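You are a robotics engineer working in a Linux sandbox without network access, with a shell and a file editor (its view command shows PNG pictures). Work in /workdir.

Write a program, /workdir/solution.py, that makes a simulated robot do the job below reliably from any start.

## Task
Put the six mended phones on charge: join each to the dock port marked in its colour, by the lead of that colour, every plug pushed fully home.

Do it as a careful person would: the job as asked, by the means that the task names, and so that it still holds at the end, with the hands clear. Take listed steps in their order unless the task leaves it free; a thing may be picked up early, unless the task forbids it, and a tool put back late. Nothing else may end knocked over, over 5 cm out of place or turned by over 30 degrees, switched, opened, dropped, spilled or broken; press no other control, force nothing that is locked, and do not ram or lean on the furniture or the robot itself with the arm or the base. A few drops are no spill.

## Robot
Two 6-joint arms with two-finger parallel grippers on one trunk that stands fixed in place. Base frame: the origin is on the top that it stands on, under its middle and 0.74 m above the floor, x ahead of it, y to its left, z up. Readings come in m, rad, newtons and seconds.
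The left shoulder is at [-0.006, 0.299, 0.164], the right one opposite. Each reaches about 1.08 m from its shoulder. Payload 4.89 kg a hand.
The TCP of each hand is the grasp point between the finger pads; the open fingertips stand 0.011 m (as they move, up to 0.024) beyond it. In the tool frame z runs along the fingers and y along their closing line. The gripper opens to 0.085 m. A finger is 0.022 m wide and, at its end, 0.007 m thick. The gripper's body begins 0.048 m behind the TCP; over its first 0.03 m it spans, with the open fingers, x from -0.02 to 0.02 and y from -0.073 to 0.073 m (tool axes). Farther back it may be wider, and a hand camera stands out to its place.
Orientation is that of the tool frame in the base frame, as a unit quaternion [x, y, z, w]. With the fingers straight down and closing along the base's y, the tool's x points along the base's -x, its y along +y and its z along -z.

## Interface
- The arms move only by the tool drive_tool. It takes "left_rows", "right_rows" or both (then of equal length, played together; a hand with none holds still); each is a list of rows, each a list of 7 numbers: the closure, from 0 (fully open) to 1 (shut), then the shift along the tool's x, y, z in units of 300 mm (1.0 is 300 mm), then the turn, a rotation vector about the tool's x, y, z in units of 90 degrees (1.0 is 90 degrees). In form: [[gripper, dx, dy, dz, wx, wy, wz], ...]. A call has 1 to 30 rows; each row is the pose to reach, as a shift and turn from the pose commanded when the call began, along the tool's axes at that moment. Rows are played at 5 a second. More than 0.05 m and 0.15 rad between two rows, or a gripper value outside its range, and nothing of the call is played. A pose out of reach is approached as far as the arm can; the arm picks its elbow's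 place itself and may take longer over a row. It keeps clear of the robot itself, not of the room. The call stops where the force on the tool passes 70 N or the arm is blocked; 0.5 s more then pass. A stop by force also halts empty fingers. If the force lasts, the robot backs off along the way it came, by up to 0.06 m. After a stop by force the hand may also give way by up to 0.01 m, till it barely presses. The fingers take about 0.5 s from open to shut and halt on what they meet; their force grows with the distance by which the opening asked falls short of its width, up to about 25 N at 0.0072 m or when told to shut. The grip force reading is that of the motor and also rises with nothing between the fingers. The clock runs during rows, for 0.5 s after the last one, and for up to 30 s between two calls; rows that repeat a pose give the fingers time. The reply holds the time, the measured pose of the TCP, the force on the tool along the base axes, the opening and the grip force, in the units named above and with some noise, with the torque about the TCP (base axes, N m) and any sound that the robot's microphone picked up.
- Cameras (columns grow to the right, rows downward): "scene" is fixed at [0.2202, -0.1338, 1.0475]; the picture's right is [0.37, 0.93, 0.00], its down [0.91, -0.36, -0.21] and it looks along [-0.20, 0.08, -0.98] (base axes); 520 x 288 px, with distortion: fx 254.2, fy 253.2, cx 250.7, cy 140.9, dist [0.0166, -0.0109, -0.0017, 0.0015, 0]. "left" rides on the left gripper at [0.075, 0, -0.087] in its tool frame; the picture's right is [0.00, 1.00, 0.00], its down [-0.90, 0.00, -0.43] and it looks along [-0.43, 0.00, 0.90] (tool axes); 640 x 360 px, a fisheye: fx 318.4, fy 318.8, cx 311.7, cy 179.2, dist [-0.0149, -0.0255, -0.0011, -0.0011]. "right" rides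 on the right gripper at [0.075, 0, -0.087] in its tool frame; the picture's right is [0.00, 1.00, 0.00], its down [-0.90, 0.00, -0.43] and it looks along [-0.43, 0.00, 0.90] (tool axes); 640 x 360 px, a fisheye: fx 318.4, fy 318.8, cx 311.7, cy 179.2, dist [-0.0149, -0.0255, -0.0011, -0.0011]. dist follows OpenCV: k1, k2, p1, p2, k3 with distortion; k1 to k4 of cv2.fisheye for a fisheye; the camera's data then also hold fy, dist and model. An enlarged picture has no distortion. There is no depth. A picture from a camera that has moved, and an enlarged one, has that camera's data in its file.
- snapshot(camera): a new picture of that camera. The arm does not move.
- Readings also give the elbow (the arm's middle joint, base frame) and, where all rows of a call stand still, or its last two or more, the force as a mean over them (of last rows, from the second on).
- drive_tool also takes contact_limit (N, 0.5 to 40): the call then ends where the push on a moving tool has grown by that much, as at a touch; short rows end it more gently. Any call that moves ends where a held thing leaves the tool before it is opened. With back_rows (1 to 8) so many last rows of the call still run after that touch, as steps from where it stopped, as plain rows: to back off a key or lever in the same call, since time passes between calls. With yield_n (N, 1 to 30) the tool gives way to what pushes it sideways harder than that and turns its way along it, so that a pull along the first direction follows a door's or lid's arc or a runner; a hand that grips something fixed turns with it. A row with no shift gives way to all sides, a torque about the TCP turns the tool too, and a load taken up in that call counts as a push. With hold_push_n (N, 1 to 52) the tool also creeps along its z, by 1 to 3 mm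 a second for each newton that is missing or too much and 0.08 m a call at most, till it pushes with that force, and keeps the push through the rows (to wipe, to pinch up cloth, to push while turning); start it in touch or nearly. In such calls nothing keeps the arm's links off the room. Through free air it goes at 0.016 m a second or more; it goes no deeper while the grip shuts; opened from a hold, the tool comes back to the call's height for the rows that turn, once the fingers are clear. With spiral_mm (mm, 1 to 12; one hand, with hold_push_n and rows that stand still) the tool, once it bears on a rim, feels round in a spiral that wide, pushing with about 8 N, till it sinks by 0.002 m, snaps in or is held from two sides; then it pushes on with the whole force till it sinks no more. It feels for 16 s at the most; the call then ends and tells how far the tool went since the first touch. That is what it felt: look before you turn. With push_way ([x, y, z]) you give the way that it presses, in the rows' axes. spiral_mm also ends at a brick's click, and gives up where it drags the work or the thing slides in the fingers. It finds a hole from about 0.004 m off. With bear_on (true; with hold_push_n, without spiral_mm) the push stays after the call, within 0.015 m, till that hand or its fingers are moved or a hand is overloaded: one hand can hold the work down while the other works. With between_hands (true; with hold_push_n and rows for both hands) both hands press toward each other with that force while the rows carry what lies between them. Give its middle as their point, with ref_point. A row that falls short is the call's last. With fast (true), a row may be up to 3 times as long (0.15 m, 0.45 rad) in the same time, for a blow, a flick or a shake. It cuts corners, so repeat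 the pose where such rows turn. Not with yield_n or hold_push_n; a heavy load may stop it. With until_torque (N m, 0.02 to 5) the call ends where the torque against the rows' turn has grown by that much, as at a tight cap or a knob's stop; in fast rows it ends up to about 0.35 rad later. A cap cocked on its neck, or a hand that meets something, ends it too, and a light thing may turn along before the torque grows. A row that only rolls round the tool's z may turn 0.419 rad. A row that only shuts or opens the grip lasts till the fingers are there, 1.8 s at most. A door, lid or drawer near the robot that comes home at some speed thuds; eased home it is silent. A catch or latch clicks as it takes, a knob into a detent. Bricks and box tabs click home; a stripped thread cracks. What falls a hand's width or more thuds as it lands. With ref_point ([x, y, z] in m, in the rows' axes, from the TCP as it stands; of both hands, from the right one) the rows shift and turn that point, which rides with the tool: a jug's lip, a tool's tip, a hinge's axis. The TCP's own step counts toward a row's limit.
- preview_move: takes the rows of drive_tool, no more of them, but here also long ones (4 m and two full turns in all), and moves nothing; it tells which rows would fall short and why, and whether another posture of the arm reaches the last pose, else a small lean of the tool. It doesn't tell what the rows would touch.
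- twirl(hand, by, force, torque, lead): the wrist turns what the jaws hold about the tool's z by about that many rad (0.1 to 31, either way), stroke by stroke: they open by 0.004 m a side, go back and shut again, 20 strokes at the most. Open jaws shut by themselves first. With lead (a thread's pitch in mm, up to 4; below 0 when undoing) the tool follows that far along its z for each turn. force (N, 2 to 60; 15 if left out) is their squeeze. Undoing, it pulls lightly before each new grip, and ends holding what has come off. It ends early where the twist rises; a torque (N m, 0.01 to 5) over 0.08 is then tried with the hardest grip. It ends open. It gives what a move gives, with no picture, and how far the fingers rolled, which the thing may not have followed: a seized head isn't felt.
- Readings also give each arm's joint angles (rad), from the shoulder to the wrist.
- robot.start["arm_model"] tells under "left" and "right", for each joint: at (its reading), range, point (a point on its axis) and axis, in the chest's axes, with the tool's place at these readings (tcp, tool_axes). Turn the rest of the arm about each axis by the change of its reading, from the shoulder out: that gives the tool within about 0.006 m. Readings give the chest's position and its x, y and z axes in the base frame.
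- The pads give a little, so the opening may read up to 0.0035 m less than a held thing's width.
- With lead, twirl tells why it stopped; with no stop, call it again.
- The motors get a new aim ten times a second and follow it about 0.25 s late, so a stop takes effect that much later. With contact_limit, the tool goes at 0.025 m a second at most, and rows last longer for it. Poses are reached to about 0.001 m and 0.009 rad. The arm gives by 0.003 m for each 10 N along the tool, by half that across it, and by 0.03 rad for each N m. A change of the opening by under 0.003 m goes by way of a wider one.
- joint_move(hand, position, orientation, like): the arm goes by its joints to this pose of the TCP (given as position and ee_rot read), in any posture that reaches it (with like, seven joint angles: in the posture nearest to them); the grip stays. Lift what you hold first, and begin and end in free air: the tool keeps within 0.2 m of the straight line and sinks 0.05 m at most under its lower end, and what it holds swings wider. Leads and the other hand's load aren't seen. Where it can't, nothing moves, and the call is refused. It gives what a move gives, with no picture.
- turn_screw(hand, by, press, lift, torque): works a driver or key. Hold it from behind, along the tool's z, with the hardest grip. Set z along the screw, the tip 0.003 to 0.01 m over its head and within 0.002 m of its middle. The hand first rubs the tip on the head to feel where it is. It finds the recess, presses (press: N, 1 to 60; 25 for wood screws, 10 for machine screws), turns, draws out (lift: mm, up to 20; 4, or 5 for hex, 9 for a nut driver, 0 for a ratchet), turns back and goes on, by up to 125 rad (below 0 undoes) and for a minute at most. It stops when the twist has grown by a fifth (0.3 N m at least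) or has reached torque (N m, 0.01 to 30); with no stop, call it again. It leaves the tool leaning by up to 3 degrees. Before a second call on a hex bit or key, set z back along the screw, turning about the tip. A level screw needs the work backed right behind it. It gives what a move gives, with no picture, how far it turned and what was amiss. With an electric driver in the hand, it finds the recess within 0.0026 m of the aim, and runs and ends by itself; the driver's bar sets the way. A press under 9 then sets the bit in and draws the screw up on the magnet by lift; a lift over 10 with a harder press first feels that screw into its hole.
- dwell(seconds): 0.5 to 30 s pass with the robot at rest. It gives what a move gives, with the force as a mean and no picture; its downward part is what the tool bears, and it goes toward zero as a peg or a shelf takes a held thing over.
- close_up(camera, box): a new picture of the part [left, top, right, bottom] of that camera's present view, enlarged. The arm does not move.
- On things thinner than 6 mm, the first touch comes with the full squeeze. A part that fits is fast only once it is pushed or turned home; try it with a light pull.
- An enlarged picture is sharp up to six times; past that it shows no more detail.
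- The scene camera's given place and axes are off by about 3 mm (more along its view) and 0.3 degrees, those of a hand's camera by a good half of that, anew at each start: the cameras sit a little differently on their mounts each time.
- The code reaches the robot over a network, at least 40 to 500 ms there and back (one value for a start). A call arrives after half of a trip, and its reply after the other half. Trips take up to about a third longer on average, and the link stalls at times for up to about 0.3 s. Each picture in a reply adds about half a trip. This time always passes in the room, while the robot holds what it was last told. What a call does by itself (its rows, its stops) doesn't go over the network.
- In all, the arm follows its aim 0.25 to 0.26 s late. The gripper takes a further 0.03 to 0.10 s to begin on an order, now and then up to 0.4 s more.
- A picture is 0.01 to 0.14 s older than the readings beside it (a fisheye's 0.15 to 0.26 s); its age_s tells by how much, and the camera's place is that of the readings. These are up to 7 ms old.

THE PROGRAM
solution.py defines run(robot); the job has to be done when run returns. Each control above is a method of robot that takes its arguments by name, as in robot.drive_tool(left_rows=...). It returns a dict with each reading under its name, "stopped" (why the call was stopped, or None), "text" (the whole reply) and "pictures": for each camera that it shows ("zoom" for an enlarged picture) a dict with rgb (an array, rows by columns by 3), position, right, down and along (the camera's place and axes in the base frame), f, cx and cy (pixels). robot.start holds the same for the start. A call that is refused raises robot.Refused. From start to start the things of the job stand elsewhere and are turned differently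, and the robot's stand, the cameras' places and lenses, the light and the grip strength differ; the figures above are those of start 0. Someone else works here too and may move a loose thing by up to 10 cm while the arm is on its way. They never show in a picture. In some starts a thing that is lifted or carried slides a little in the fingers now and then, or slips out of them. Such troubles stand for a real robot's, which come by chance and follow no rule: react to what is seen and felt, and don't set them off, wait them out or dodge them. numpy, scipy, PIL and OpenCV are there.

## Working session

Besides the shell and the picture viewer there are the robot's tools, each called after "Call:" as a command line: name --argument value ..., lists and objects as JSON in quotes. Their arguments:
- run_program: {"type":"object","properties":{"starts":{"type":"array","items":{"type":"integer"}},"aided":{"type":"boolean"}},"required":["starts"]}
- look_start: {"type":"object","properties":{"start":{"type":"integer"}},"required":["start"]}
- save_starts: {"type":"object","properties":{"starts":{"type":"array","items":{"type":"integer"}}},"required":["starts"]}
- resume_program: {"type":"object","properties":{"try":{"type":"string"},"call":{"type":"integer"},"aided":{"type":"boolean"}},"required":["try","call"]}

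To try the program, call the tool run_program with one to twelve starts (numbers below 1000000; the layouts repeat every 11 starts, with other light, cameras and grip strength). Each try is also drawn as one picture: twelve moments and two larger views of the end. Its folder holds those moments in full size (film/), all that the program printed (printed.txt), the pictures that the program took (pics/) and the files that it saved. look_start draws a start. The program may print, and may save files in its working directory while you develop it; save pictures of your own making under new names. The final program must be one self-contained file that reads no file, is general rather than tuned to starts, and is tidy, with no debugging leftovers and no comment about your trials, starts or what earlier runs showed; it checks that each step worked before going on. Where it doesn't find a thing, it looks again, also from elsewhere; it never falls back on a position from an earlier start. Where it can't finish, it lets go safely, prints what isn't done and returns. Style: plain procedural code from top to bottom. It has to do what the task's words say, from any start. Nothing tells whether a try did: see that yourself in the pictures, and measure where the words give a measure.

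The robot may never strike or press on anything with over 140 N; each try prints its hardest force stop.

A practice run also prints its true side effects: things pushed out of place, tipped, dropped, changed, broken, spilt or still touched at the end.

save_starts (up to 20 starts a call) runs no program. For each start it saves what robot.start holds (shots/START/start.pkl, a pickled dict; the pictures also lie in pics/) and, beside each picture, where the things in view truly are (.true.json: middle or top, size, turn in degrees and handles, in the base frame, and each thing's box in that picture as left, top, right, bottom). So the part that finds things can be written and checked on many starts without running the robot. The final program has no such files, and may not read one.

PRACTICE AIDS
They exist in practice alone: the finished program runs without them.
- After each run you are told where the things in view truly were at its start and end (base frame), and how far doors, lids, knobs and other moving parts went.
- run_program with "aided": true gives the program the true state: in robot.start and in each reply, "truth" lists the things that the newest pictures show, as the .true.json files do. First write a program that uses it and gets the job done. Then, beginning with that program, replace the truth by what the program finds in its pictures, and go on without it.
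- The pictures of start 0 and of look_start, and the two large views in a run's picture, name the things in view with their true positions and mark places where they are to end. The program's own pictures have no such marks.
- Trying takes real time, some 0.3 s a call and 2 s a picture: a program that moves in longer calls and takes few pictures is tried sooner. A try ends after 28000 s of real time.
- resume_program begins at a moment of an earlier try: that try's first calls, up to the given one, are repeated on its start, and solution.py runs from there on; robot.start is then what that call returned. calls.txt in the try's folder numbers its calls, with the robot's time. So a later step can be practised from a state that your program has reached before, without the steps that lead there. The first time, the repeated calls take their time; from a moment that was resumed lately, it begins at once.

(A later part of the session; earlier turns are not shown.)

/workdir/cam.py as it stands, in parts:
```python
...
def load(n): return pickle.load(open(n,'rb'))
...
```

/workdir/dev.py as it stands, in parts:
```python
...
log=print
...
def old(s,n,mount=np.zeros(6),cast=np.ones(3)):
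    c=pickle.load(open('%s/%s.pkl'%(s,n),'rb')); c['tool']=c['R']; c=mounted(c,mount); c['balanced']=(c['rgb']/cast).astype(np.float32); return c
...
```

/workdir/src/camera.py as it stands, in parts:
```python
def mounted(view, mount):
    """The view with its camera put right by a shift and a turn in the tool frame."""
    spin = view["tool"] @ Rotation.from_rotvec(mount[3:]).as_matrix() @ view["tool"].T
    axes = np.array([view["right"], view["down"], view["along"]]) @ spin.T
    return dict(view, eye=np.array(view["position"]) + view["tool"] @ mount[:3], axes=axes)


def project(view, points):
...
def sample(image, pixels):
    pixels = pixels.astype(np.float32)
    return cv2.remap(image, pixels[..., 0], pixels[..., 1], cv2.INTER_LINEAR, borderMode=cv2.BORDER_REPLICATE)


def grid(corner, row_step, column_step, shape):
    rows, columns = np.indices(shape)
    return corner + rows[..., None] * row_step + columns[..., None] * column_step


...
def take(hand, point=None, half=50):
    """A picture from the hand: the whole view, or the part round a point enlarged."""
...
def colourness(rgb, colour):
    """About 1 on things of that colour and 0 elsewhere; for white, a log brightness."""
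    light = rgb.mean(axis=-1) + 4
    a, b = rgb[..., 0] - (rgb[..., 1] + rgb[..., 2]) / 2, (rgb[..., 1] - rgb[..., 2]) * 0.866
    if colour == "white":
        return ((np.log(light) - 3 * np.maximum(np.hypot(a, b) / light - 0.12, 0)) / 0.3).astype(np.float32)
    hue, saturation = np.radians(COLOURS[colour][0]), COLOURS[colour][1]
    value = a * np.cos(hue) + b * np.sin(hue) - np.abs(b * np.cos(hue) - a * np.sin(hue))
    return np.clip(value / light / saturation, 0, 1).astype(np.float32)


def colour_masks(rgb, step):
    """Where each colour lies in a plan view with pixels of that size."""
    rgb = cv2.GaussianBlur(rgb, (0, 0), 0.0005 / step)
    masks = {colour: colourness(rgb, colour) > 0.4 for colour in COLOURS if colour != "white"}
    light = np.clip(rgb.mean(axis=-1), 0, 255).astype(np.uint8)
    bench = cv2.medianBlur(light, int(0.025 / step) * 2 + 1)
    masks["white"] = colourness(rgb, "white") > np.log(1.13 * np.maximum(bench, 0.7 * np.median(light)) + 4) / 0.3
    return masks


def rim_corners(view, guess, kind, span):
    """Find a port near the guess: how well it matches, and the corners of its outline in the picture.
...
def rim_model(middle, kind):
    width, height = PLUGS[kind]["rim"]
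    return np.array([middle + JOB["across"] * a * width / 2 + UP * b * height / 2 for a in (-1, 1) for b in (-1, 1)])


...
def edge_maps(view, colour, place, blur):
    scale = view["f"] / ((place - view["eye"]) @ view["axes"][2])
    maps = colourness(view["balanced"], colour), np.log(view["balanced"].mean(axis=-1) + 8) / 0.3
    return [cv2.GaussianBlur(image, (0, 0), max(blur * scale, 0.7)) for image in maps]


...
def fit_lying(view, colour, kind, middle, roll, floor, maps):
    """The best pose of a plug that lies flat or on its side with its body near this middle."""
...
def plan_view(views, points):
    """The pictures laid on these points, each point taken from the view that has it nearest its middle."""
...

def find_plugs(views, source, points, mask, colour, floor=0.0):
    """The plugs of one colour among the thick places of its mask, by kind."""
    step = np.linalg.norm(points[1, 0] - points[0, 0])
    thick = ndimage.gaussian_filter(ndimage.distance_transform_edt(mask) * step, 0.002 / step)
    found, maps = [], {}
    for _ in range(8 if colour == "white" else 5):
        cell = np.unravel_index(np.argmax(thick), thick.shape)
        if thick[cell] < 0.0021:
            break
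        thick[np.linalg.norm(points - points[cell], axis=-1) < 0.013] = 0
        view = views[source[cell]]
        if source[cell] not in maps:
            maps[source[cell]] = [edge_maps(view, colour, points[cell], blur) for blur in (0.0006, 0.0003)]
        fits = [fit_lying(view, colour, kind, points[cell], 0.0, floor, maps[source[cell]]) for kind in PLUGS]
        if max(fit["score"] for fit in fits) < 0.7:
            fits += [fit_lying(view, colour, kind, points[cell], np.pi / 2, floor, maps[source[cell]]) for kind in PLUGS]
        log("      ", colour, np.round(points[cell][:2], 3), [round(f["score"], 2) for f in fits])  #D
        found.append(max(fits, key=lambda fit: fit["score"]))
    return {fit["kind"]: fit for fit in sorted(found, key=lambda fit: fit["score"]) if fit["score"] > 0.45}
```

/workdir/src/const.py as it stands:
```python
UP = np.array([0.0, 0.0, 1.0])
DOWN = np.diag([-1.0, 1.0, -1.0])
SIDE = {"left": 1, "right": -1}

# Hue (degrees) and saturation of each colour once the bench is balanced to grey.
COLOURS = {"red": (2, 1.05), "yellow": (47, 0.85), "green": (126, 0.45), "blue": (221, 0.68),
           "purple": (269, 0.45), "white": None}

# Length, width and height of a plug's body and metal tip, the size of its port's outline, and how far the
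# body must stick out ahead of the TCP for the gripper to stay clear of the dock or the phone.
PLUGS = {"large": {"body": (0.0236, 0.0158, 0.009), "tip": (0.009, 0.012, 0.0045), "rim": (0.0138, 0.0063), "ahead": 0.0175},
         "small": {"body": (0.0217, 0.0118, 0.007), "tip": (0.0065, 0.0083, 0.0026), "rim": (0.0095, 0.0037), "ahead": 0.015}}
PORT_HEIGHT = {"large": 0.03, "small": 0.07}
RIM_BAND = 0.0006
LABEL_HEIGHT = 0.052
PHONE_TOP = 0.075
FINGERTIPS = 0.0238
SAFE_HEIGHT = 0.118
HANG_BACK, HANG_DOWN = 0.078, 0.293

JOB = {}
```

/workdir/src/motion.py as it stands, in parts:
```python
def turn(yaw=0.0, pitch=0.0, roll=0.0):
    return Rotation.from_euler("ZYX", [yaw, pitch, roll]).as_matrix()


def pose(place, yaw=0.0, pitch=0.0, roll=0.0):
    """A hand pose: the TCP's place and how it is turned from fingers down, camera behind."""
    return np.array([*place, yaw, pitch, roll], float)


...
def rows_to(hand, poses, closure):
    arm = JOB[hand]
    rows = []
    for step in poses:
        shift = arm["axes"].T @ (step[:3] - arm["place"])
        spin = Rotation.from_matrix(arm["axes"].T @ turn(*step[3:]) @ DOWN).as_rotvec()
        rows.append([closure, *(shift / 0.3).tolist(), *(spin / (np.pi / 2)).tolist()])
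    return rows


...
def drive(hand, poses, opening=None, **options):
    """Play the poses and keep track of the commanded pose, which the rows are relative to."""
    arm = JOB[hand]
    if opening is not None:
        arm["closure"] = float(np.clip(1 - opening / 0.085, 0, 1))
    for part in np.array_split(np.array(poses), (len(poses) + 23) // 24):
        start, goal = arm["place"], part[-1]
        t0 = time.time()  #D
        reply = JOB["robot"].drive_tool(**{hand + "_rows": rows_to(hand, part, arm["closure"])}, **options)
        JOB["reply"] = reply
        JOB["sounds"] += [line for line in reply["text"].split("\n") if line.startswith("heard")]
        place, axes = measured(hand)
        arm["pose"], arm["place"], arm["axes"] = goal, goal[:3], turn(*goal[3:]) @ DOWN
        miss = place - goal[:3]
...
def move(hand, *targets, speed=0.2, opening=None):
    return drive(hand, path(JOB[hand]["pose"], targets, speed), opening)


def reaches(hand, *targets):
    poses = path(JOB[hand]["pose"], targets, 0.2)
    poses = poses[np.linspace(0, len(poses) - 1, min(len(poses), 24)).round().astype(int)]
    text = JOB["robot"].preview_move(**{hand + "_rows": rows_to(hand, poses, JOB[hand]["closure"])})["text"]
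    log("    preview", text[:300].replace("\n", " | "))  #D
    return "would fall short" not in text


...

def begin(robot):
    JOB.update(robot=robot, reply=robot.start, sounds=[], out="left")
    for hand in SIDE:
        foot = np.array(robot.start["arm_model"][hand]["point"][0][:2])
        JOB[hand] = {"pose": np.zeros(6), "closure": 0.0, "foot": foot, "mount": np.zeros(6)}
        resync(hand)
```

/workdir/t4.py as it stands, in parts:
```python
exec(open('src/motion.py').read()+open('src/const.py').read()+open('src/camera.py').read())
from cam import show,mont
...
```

View /workdir/v/a.png

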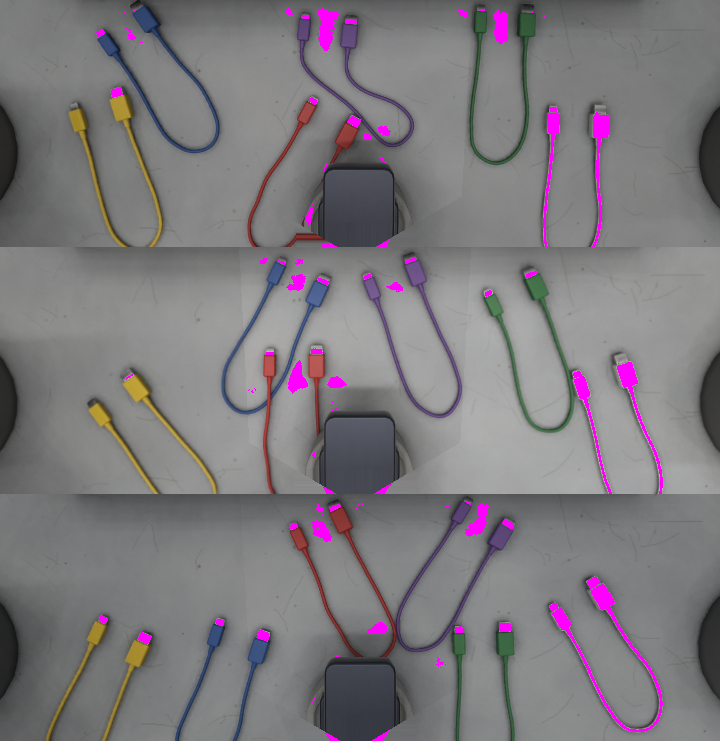

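```bash
cd /workdir; python - <<'E'
s=open('src/camera.py').read()
i=s.index('def find_plugs')
s=s[:i]+'''def find_plugs(views, source, points, mask, colour):
    """The plugs of one colour among the thick places of its mask in a plan view, by kind."""
    step = np.linalg.norm(points[1, 0] - points[0, 0])
    floor = points[0, 0, 2] - PLAN_HEIGHT
    mask = mask & (source >= 0)
    thick = ndimage.gaussian_filter(ndimage.distance_transform_edt(mask) * step, 0.002 / step)
    fits, maps = {kind: [None] for kind in PLUGS}, {}
    for _ in range(6 if colour == "white" else 4):
        cell = np.unravel_index(np.argmax(thick), thick.shape)
        if thick[cell] < 0.002:
            break
        thick[np.linalg.norm(points - points[cell], axis=-1) < 0.016] = 0
        view = views[source[cell]]
        if source[cell] not in maps:
            maps[source[cell]] = [edge_maps(view, colour, points[cell], blur) for blur in (0.0006, 0.0003)]
        for roll in (0.0, np.pi / 2):
            for kind in PLUGS:
                fit = fit_lying(view, colour, kind, points[cell], roll, floor, maps[source[cell]])
                spine = fit["place"] - np.linspace(0.003, 0.019, 9)[:, None] * turn(fit["yaw"])[:, 0]
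                cells = (spine - points[0, 0]) @ np.c_[points[1, 0] - points[0, 0], points[0, 1] - points[0, 0]] / step ** 2
                fit["score"] *= ndimage.map_coordinates(mask * 1.0, cells.T, order=1).mean() * (0.9 if roll else 1)
                fits[kind].append(fit)
            if max(fits[kind][-1]["score"] for kind in PLUGS) > 0.72:
                break
    log("      ", colour, {k: [(np.round(f["place"][:2], 3).tolist(), round(float(f["score"]), 2), round(f["roll"])) for f in v if f and f["score"] > 0.35] for k, v in fits.items()})  #D
    pairs = [(large, small) for large in fits["large"] for small in fits["small"]
             if not (large and small and np.linalg.norm(body_middle(large) - body_middle(small)) < 0.011)]
    pair = max(pairs, key=lambda pair: sum(fit["score"] if fit else 0.5 for fit in pair))
    return {fit["kind"]: fit for fit in pair if fit}


def body_middle(plug):
    return plug["place"] - turn(plug["yaw"])[:, 0] * PLUGS[plug["kind"]]["body"][0] / 2
'''
s=s.replace('''    light = np.clip(rgb.mean(axis=-1), 0, 255).astype(np.uint8)
    bench = cv2.medianBlur(light, int(0.025 / step) * 2 + 1)
    masks["white"] = colourness(rgb, "white") > np.log(1.13 * np.maximum(bench, 0.7 * np.median(light)) + 4) / 0.3
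''','''    light = rgb.mean(axis=-1)
    bare = ~ndimage.binary_dilation(np.any(list(masks.values()), axis=0), iterations=int(0.003 / step))
    bare &= light > 0.6 * np.median(light)
    bench = cv2.medianBlur(np.where(bare, light, np.median(light)).clip(0, 255).astype(np.uint8), int(0.022 / step) * 2 + 1)
    masks["white"] = colourness(rgb, "white") > np.log(1.17 * bench + 4) / 0.3
''')
open('src/camera.py','w').write(s)
s=open('src/const.py').read()
s=s.replace('PHONE_TOP = 0.075\n','PHONE_TOP = 0.075\nPLAN_HEIGHT = 0.005\n')
open('src/const.py','w').write(s)
s=open('src/motion.py').read()
i=s.index('def begin')
s=s[:i].rstrip('\n')+'\n'
s=s.replace('''        spin = Rotation.from_matrix(arm["axes"].T @ turn(*step[3:]) @ DOWN).as_rotvec()
''','''        spin = Rotation.from_matrix(arm["axes"].T @ turn(*step[3:]) @ DOWN).as_rotvec()
        if rows and np.linalg.norm(spin - np.array(rows[-1][4:]) * np.pi / 2) > np.pi:
            spin = spin * (1 - 2 * np.pi / np.linalg.norm(spin))
''')
s=s.replace('''    for part in np.array_split(np.array(poses), (len(poses) + 23) // 24):''','''    for part in np.array_split(np.array(poses), (len(poses) + 29) // 30):''').replace('/ 0.12)','/ 0.1)')
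s+='''

def travel(hand, goal, opening=None):
    """Up, across and down: the fingertips never sweep low over the phones or the leads."""
    now = JOB[hand]["pose"]
    top = max(now[2], goal[2], SAFE_HEIGHT)
    if min(now[2], goal[2]) >= SAFE_HEIGHT - 0.003:
        route = [goal]
    else:
        route = [pose([now[0], now[1], max(now[2], SAFE_HEIGHT)], *now[3:]), pose([*goal[:2], max(goal[2], SAFE_HEIGHT)], *goal[3:]), goal]
    if not reaches(hand, *route):
        out = [pose([max(step[0], 0.2), step[1] * 0.8, max(top, 0.2)], *step[3:]) for step in (now, goal)]
        route = [pose([now[0], now[1], top], *now[3:]), *out, pose([*goal[:2], top], *goal[3:]), goal]
        if not reaches(hand, *route):
            return False
    return move(hand, *route, opening=opening)
'''
open('src/motion.py','w').write(s)
E
cat > src/dock.py <<'E'


def spot(depth, side, height):
    """A point in the dock's frame: behind its face, along it to the left, and above the bench."""
    return JOB["face"] + JOB["inward"] * depth + JOB["across"] * side + UP * height


def in_dock_frame(points):
    return (np.asarray(points) - JOB["face"]) @ turn(JOB["yaw"])


def balance(hand, view):
    """Take the camera's colour cast from the grey bench."""
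    bench = grid(np.array([0.1, -0.3, 0]), np.array([0.002, 0, 0]), np.array([0, 0.002, 0]), (40, 300))
    rgb = sample(view["rgb"], project(view, bench)).reshape(-1, 3) + 1.0
    JOB[hand]["cast"] = np.median(rgb / rgb.mean(axis=1, keepdims=True), axis=0)
    view["balanced"] = (view["rgb"] / JOB[hand]["cast"]).astype(np.float32)


def find_face(view):
    """The line of the dock's face, from the near ends of the coloured phones."""
    points = grid(np.array([0.08, -0.42, PHONE_TOP - 0.008]), np.array([0.001, 0, 0]), np.array([0, 0.001, 0]), (350, 840))
    rgb = plan_view([view], points)[0]
    ends = []
    for colour in [colour for colour in COLOURS if colour != "white"]:
        mask = cv2.morphologyEx((colourness(rgb, colour) > 0.5).astype(np.uint8), cv2.MORPH_OPEN, np.ones((15, 25)))
        count, labels, boxes, _ = cv2.connectedComponentsWithStats(mask)
        blobs = [n for n in range(1, count) if 50 < boxes[n, 2] < 115 and boxes[n, 4] > 2000]
        if blobs:
            blob = labels == max(blobs, key=lambda n: boxes[n, 4])
            near = blob.any(axis=1).argmax()
            column = int(np.nonzero(blob[near:near + 30])[1].mean())
            ends.append(points[int(np.median(blob[:, column - 10:column + 11].argmax(axis=0))), column])
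    if len(ends) < 4:
        return False
    ends = np.array(ends)
    slope = np.median([(a[0] - b[0]) / (a[1] - b[1]) for a in ends for b in ends if a[1] > b[1]])
    JOB["yaw"] = -np.arctan(slope)
    JOB["inward"], JOB["across"] = turn(JOB["yaw"]).T[:2]
    JOB["face"] = np.array([np.median(ends[:, 0] - slope * ends[:, 1]), 0, 0])
    return True


def colour_band(view, colour, corner, row_step, rows, width):
    """Where along the dock a patch of that colour and width stands out most, and by how much."""
    strip = sample(view["balanced"], project(view, grid(corner, row_step, JOB["across"] * 0.001, (rows, 760))))
    profile = np.median(colourness(strip, colour), axis=0)
    inside = ndimage.minimum_filter1d(ndimage.uniform_filter1d(profile, width // 3), width // 2)
    beside = ndimage.uniform_filter1d(profile, 6)
    inside = (inside + ndimage.uniform_filter1d(profile, width)) / 2
    score = inside - (np.roll(beside, width // 2 + 6) + np.roll(beside, -width // 2 - 6)) / 4
    score = score - np.median(profile) / 2
    return (np.argmax(score) - 380) * 0.001, float(score.max())


def find_ports(view):
    """Roughly where each colour's dock port (by its label) and phone port (by the phone) lie."""
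    ports = {}
    for colour in COLOURS:
        label, marked = colour_band(view, colour, spot(0, -0.38, LABEL_HEIGHT - 0.004), UP * 0.001, 9, 36)
        phone, seen = colour_band(view, colour, spot(0.012, -0.38, PHONE_TOP - 0.003), JOB["inward"] * 0.001, 20, 74)
        log("  ports", colour, round(label, 3), round(marked, 2), round(phone, 3), round(seen, 2))  #D
        if min(marked, seen) < 0.2:
            return False
        ports[colour] = {"large": spot(0, label, PORT_HEIGHT["large"]), "small": spot(0, phone, PORT_HEIGHT["small"])}
    for kind in PLUGS:
        if np.diff(sorted(in_dock_frame(port[kind])[1] for port in ports.values())).min() < 0.05:
            return False
    JOB["ports"] = ports
    return True


def survey_dock(hand):
    """Balance the hand's camera and, the first time, find the dock and its ports."""
    for x, y, z, pitch in ((0.18, 0, 0.22, -0.14), (0.17, -0.04, 0.2, -0.2), (0.19, 0.04, 0.25, -0.1), (0.16, 0, 0.3, 0)):
        if travel(hand, pose([x, y, z], 0, pitch), opening=0.085):
            view = take(hand)
            balance(hand, view)
            if "ports" in JOB or find_face(view) and find_ports(view):
                return view
    return None


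def calibrate(hand):
    """Find how the camera really sits on the hand, from views of one dock port from several sides."""
    ports = sorted((port["large"] for port in JOB["ports"].values()), key=lambda port: abs(port[1] + 0.08 * SIDE[hand]))
    for port in ports[:3]:
        sightings = []
        for *angles, back, height in ((0, -0.26, 0, 0.02, 0.17), (0.5, 0, 0, 0.025, 0.088), (0, -0.26, -0.42, 0.005, 0.1),
                                      (0, -0.26, 0.42, 0.005, 0.1), (-0.5, 0, 0, 0.025, 0.088)):
            angles[0] += JOB["yaw"]
            if travel(hand, pose(port + turn(*angles) @ [-back, 0, height], *angles), opening=0.05):
                view = take(hand, port)
                match, corners = rim_corners(view, port, "large", 0.012)
                log("  rim", round(match, 2))  #D
                if match > 0.65:
                    sightings.append((view, corners))
        if len(sightings) < 4:
            continue

        def misfit(x):
            errors = [(project(mounted(view, x[:6]), rim_model(x[6:], "large")) - corners).ravel() for view, corners in sightings]
            return np.r_[np.concatenate(errors) / 0.7, x[:3] / 0.003, x[3:6] / 0.004]

        fit = least_squares(misfit, np.r_[np.zeros(6), port], x_scale=0.001, loss="soft_l1", f_scale=2)
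        log("  mount", hand, fit.x * 1000, np.std(fit.fun[:-6]) * 0.7)  #D
        if np.std(fit.fun[:-6]) < 4:
            JOB[hand]["mount"] = fit.x[:6]
            JOB["face"] = spot(in_dock_frame(fit.x[6:])[0], 0, 0)
            return True
    return False


def locate_port(hand, colour, kind):
    """Look closely at a port; its outline's known size gives the distance. Its colour is checked too."""
    guess = JOB["ports"][colour][kind]
    for back, pitch, side, span in ((0.035, -0.2, 0, 0.008), (0.045, -0.3, 0.01, 0.016), (0.03, 0, -0.01, 0.025)):
        place = guess - JOB["inward"] * back + JOB["across"] * side
        if not travel(hand, pose([*place[:2], SAFE_HEIGHT + 0.005], JOB["yaw"], pitch), opening=0.05):
            continue
        view = take(hand, guess, 45 if span < 0.01 else 80)
        match, corners = rim_corners(view, guess, kind, span)
        fit = least_squares(lambda x: np.r_[(project(view, rim_model(x, kind)) - corners).ravel() / 0.5,
                                            (x[2] - guess[2]) / 0.002], guess, x_scale=0.001)
        mark = fit.x + (UP * (LABEL_HEIGHT - PORT_HEIGHT["large"]) if kind == "large" else JOB["inward"] * 0.012 + UP * 0.005)
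        patch = grid(mark - JOB["across"] * 0.012 - UP * 0.002, UP * 0.001, JOB["across"] * 0.001, (5, 25))
        patch = sample(view["balanced"], project(view, patch))
        tints = {name: np.median(colourness(patch, name)) for name in COLOURS if name != "white"}
        tints["white"] = 0.25
        log("  port", colour, kind, round(match, 2), fit.x * 1000, round(float(np.std(fit.fun)) * 0.5, 2), max(tints, key=tints.get))  #D
        if match > 0.65 and np.std(fit.fun) < 4 and abs(fit.x[2] - PORT_HEIGHT[kind]) < 0.006 and max(tints, key=tints.get) == colour:
            JOB["ports"][colour][kind] = fit.x
            return fit.x
    return None
E
cat > t6.py <<'E'
from dev import *
M=pickle.load(open('mounts.pkl','rb'))
for s in M:
    JOB['left']={}
    v=old(s,'d0'); balance('left',v); print(JOB['left'],find_face(v),JOB['face'],np.degrees(JOB['yaw'])); print(find_ports(v))
    for i in (0,1):
        view=old(s,'p%d'%i,M[s],JOB['left']['cast']); guess=JOB['ports']['white']['small']; kind='small'
        match, corners = rim_corners(view, guess, kind, 0.008)
        fit = least_squares(lambda x: np.r_[(project(view, rim_model(x, kind)) - corners).ravel() / 0.5,(x[2] - guess[2]) / 0.002], guess, x_scale=0.001)
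        print(round(match,2),fit.x*1000,np.std(fit.fun)/2)
mount=np.array([0.9,1.3,-5.1,3.5,-2.6,1.7])/1000
for i in (0,1):
        view=old('runs/013_start0','p%d'%i,mount); guess=np.array([0.22,-0.03,0.07])
        match, corners = rim_corners(view, guess, kind, 0.008)
        fit = least_squares(lambda x: np.r_[(project(view, rim_model(x, kind)) - corners).ravel() / 0.5,(x[2] - guess[2]) / 0.002], guess, x_scale=0.001)
        print(round(match,2),fit.x*1000,np.std(fit.fun)/2)
E
python t6.py
```

```text
{'cast': array([0.9956, 1.0085, 0.9957])} True [0.292 0.    0.   ] -0.0
  ports red 0.286 0.59 0.235 0.98
  ports yellow 0.189 0.64 0.161 0.71
  ports green 0.091 0.57 0.058 0.96
  ports blue -0.006 0.62 -0.033 0.95
  ports purple -0.197 0.72 -0.208 0.98
  ports white 0.254 5.74 0.308 5.05
FalseTraceback (most recent call last):
  File "/workdir/t6.py", line 7, in <module>
    view=old(s,'p%d'%i,M[s],JOB['left']['cast']); guess=JOB['ports']['white']['small']; kind='small'
                                                        ~~~^^^^^^^^^
KeyError: 'ports'
```

```bash
cd /workdir; ls; ls runs; wc -l src/*.py; cat src/head.py src/const.py src/motion.py
```

```text
cam.py
dev.py
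kin.py
lib0.py
lib1.py
lib2.py
mounts.pkl
pics
runs
shots
solution.py
src
start0
t1.py
t2.py
t3.py
t4.py
t5.py
t6.py
t_cal.py
v
002_start1
003_start0
004_start0
005_start0
006_start0
007_start0
008_start0
009_start0
010_start0
011_start0
012_start0
013_start0
014_start1
014_start2
014_start5
015_start5
  249 src/camera.py
   22 src/const.py
  134 src/dock.py
    9 src/head.py
  133 src/motion.py
  547 total
import numpy as np
import cv2
from scipy import ndimage
from scipy.optimize import least_squares
from scipy.spatial.transform import Rotation
import time, pickle  #D
np.set_printoptions(precision=4, suppress=True, linewidth=200)  #D
def log(*a): open("log.txt", "a").write(" ".join(str(x) for x in a) + "\n")  #D

UP = np.array([0.0, 0.0, 1.0])
DOWN = np.diag([-1.0, 1.0, -1.0])
SIDE = {"left": 1, "right": -1}

# Hue (degrees) and saturation of each colour once the bench is balanced to grey.
COLOURS = {"red": (2, 1.05), "yellow": (47, 0.85), "green": (126, 0.45), "blue": (221, 0.68),
           "purple": (269, 0.45), "white": None}

# Length, width and height of a plug's body and metal tip, the size of its port's outline, and how far the
# body must stick out ahead of the TCP for the gripper to stay clear of the dock or the phone.
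PLUGS = {"large": {"body": (0.0236, 0.0158, 0.009), "tip": (0.009, 0.012, 0.0045), "rim": (0.0138, 0.0063), "ahead": 0.0175},
         "small": {"body": (0.0217, 0.0118, 0.007), "tip": (0.0065, 0.0083, 0.0026), "rim": (0.0095, 0.0037), "ahead": 0.015}}
PORT_HEIGHT = {"large": 0.03, "small": 0.07}
RIM_BAND = 0.0006
LABEL_HEIGHT = 0.052
PHONE_TOP = 0.075
PLAN_HEIGHT = 0.005
FINGERTIPS = 0.0238
SAFE_HEIGHT = 0.118
HANG_BACK, HANG_DOWN = 0.078, 0.293

JOB = {}


def turn(yaw=0.0, pitch=0.0, roll=0.0):
    return Rotation.from_euler("ZYX", [yaw, pitch, roll]).as_matrix()


def pose(place, yaw=0.0, pitch=0.0, roll=0.0):
    """A hand pose: the TCP's place and how it is turned from fingers down, camera behind."""
    return np.array([*place, yaw, pitch, roll], float)


def wrap(angle):
    return (angle + np.pi) % (2 * np.pi) - np.pi


def measured(hand):
    reply = JOB["reply"]
    return np.array(reply[hand + "_position"]), Rotation.from_quat(reply[hand + "_ee_rot"]).as_matrix()


def resync(hand):
    """Take the measured pose as the commanded one."""
    arm = JOB[hand]
    arm["place"], arm["axes"] = measured(hand)
    angles = Rotation.from_matrix(arm["axes"] @ DOWN).as_euler("ZYX")
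    arm["pose"] = pose(arm["place"], *(arm["pose"][3:] + wrap(angles - arm["pose"][3:])))
    arm["trust"] = 1.0


def rows_to(hand, poses, closure):
    arm = JOB[hand]
    rows = []
    for step in poses:
        shift = arm["axes"].T @ (step[:3] - arm["place"])
        spin = Rotation.from_matrix(arm["axes"].T @ turn(*step[3:]) @ DOWN).as_rotvec()
        if rows and np.linalg.norm(spin - np.array(rows[-1][4:]) * np.pi / 2) > np.pi:
            spin = spin * (1 - 2 * np.pi / np.linalg.norm(spin))
        rows.append([closure, *(shift / 0.3).tolist(), *(spin / (np.pi / 2)).tolist()])
    return rows


def path(start, targets, speed):
    """Poses a row apart along straight lines through the targets, eased in and out."""
    knots = np.array([start, *targets])
    steps = np.diff(knots, axis=0)
    cost = np.maximum(np.linalg.norm(steps[:, :3], axis=1) * 5 / speed, np.abs(steps[:, 3:]).sum(axis=1) / 0.1)
    at = np.r_[0, np.cumsum(cost + 1e-6)]
    count = int(np.ceil(at[-1])) + 2
    rate = np.minimum(np.minimum(np.arange(count), np.arange(count)[::-1]) * 0.4 + 0.3, 1)
    done = np.cumsum(rate) / rate.sum() * at[-1]
    return np.array([np.interp(done, at, column) for column in knots.T]).T


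def drive(hand, poses, opening=None, **options):
    """Play the poses and keep track of the commanded pose, which the rows are relative to."""
    arm = JOB[hand]
    if opening is not None:
        arm["closure"] = float(np.clip(1 - opening / 0.085, 0, 1))
    for part in np.array_split(np.array(poses), (len(poses) + 29) // 30):
        start, goal = arm["place"], part[-1]
        t0 = time.time()  #D
        reply = JOB["robot"].drive_tool(**{hand + "_rows": rows_to(hand, part, arm["closure"])}, **options)
        JOB["reply"] = reply
        JOB["sounds"] += [line for line in reply["text"].split("\n") if line.startswith("heard")]
        place, axes = measured(hand)
        arm["pose"], arm["place"], arm["axes"] = goal, goal[:3], turn(*goal[3:]) @ DOWN
        miss = place - goal[:3]
        log("    %s %s %s err %s F %s w %.4f t %.1f real %.1f %s %s" % (hand[0], np.round(goal[:3], 4), np.round(np.degrees(goal[3:])), np.round(miss * 1000, 1), reply[hand + "_force"], reply[hand + "_width"], reply["t"], time.time() - t0, (reply["stopped"] or "")[:110], [l for l in reply["text"].split("\n") if l.startswith(("heard", "the "))] or ""))  #D
        if reply["stopped"] and "on the row's line" in reply["stopped"]:
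            way = (goal[:3] - start) / np.linalg.norm(goal[:3] - start)
            arm["place"] = start + way * ((place - start) @ way)
            arm["pose"] = pose(arm["place"], *goal[3:])
            return False
        if reply["stopped"] or np.linalg.norm(miss) > 0.01 or "hold_push_n" in options:
            resync(hand)
            return False
        if np.linalg.norm(reply[hand + "_force"]) < 2.5:
            arm["trust"] = 1 + 1 / (1 / arm["trust"] + (np.linalg.norm(goal[:3] - start) / 0.2) ** 2 + 0.02)
            arm["place"] = goal[:3] + miss / arm["trust"]
            tilt = Rotation.from_matrix(axes @ arm["axes"].T).as_rotvec()
            arm["axes"] = Rotation.from_rotvec(0.4 * tilt).as_matrix() @ arm["axes"]
    return True


def move(hand, *targets, speed=0.2, opening=None):
    return drive(hand, path(JOB[hand]["pose"], targets, speed), opening)


def reaches(hand, *targets):
    poses = path(JOB[hand]["pose"], targets, 0.2)
    poses = poses[np.linspace(0, len(poses) - 1, min(len(poses), 24)).round().astype(int)]
    text = JOB["robot"].preview_move(**{hand + "_rows": rows_to(hand, poses, JOB[hand]["closure"])})["text"]
    log("    preview", text[:300].replace("\n", " | "))  #D
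    return "would fall short" not in text


def swing_path(hand):
    """From over the bench round the arm's own foot to a rest beside it, well above everything."""
    side = SIDE[hand]
    foot = JOB[hand]["foot"]
    angles = np.linspace(-0.7, 2.6, 14)
    radii, heights = np.interp(angles, [0.7, 2.6], [0.3, 0.39]), np.interp(angles, [-0.7, 1.5], [0.36, 0.55])
    return [pose([*(foot + radius * np.array([np.cos(angle), side * np.sin(angle)])), height], side * max(angle - 0.5, 0))
            for angle, radius, height in zip(angles, radii, heights)]


def park(hand):
    now = JOB[hand]["pose"]
    move(hand, pose([now[0], now[1], max(now[2], 0.25)], *now[3:]), *swing_path(hand), speed=0.22)


def take_over(hand):
    """Only one arm at a time fits over the bench: park the other and bring this one out."""
    if JOB["out"] != hand:
        park(JOB["out"])
        move(hand, *swing_path(hand)[::-1], speed=0.22)
        JOB["out"] = hand


def travel(hand, goal, opening=None):
    """Up, across and down: the fingertips never sweep low over the phones or the leads."""
    now = JOB[hand]["pose"]
    top = max(now[2], goal[2], SAFE_HEIGHT)
    if min(now[2], goal[2]) >= SAFE_HEIGHT - 0.003:
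        route = [goal]
    else:
        route = [pose([now[0], now[1], max(now[2], SAFE_HEIGHT)], *now[3:]), pose([*goal[:2], max(goal[2], SAFE_HEIGHT)], *goal[3:]), goal]
    if not reaches(hand, *route):
        out = [pose([max(step[0], 0.2), step[1] * 0.8, max(top, 0.2)], *step[3:]) for step in (now, goal)]
        route = [pose([now[0], now[1], top], *now[3:]), *out, pose([*goal[:2], top], *goal[3:]), goal]
        if not reaches(hand, *route):
            return False
    return move(hand, *route, opening=opening)
```

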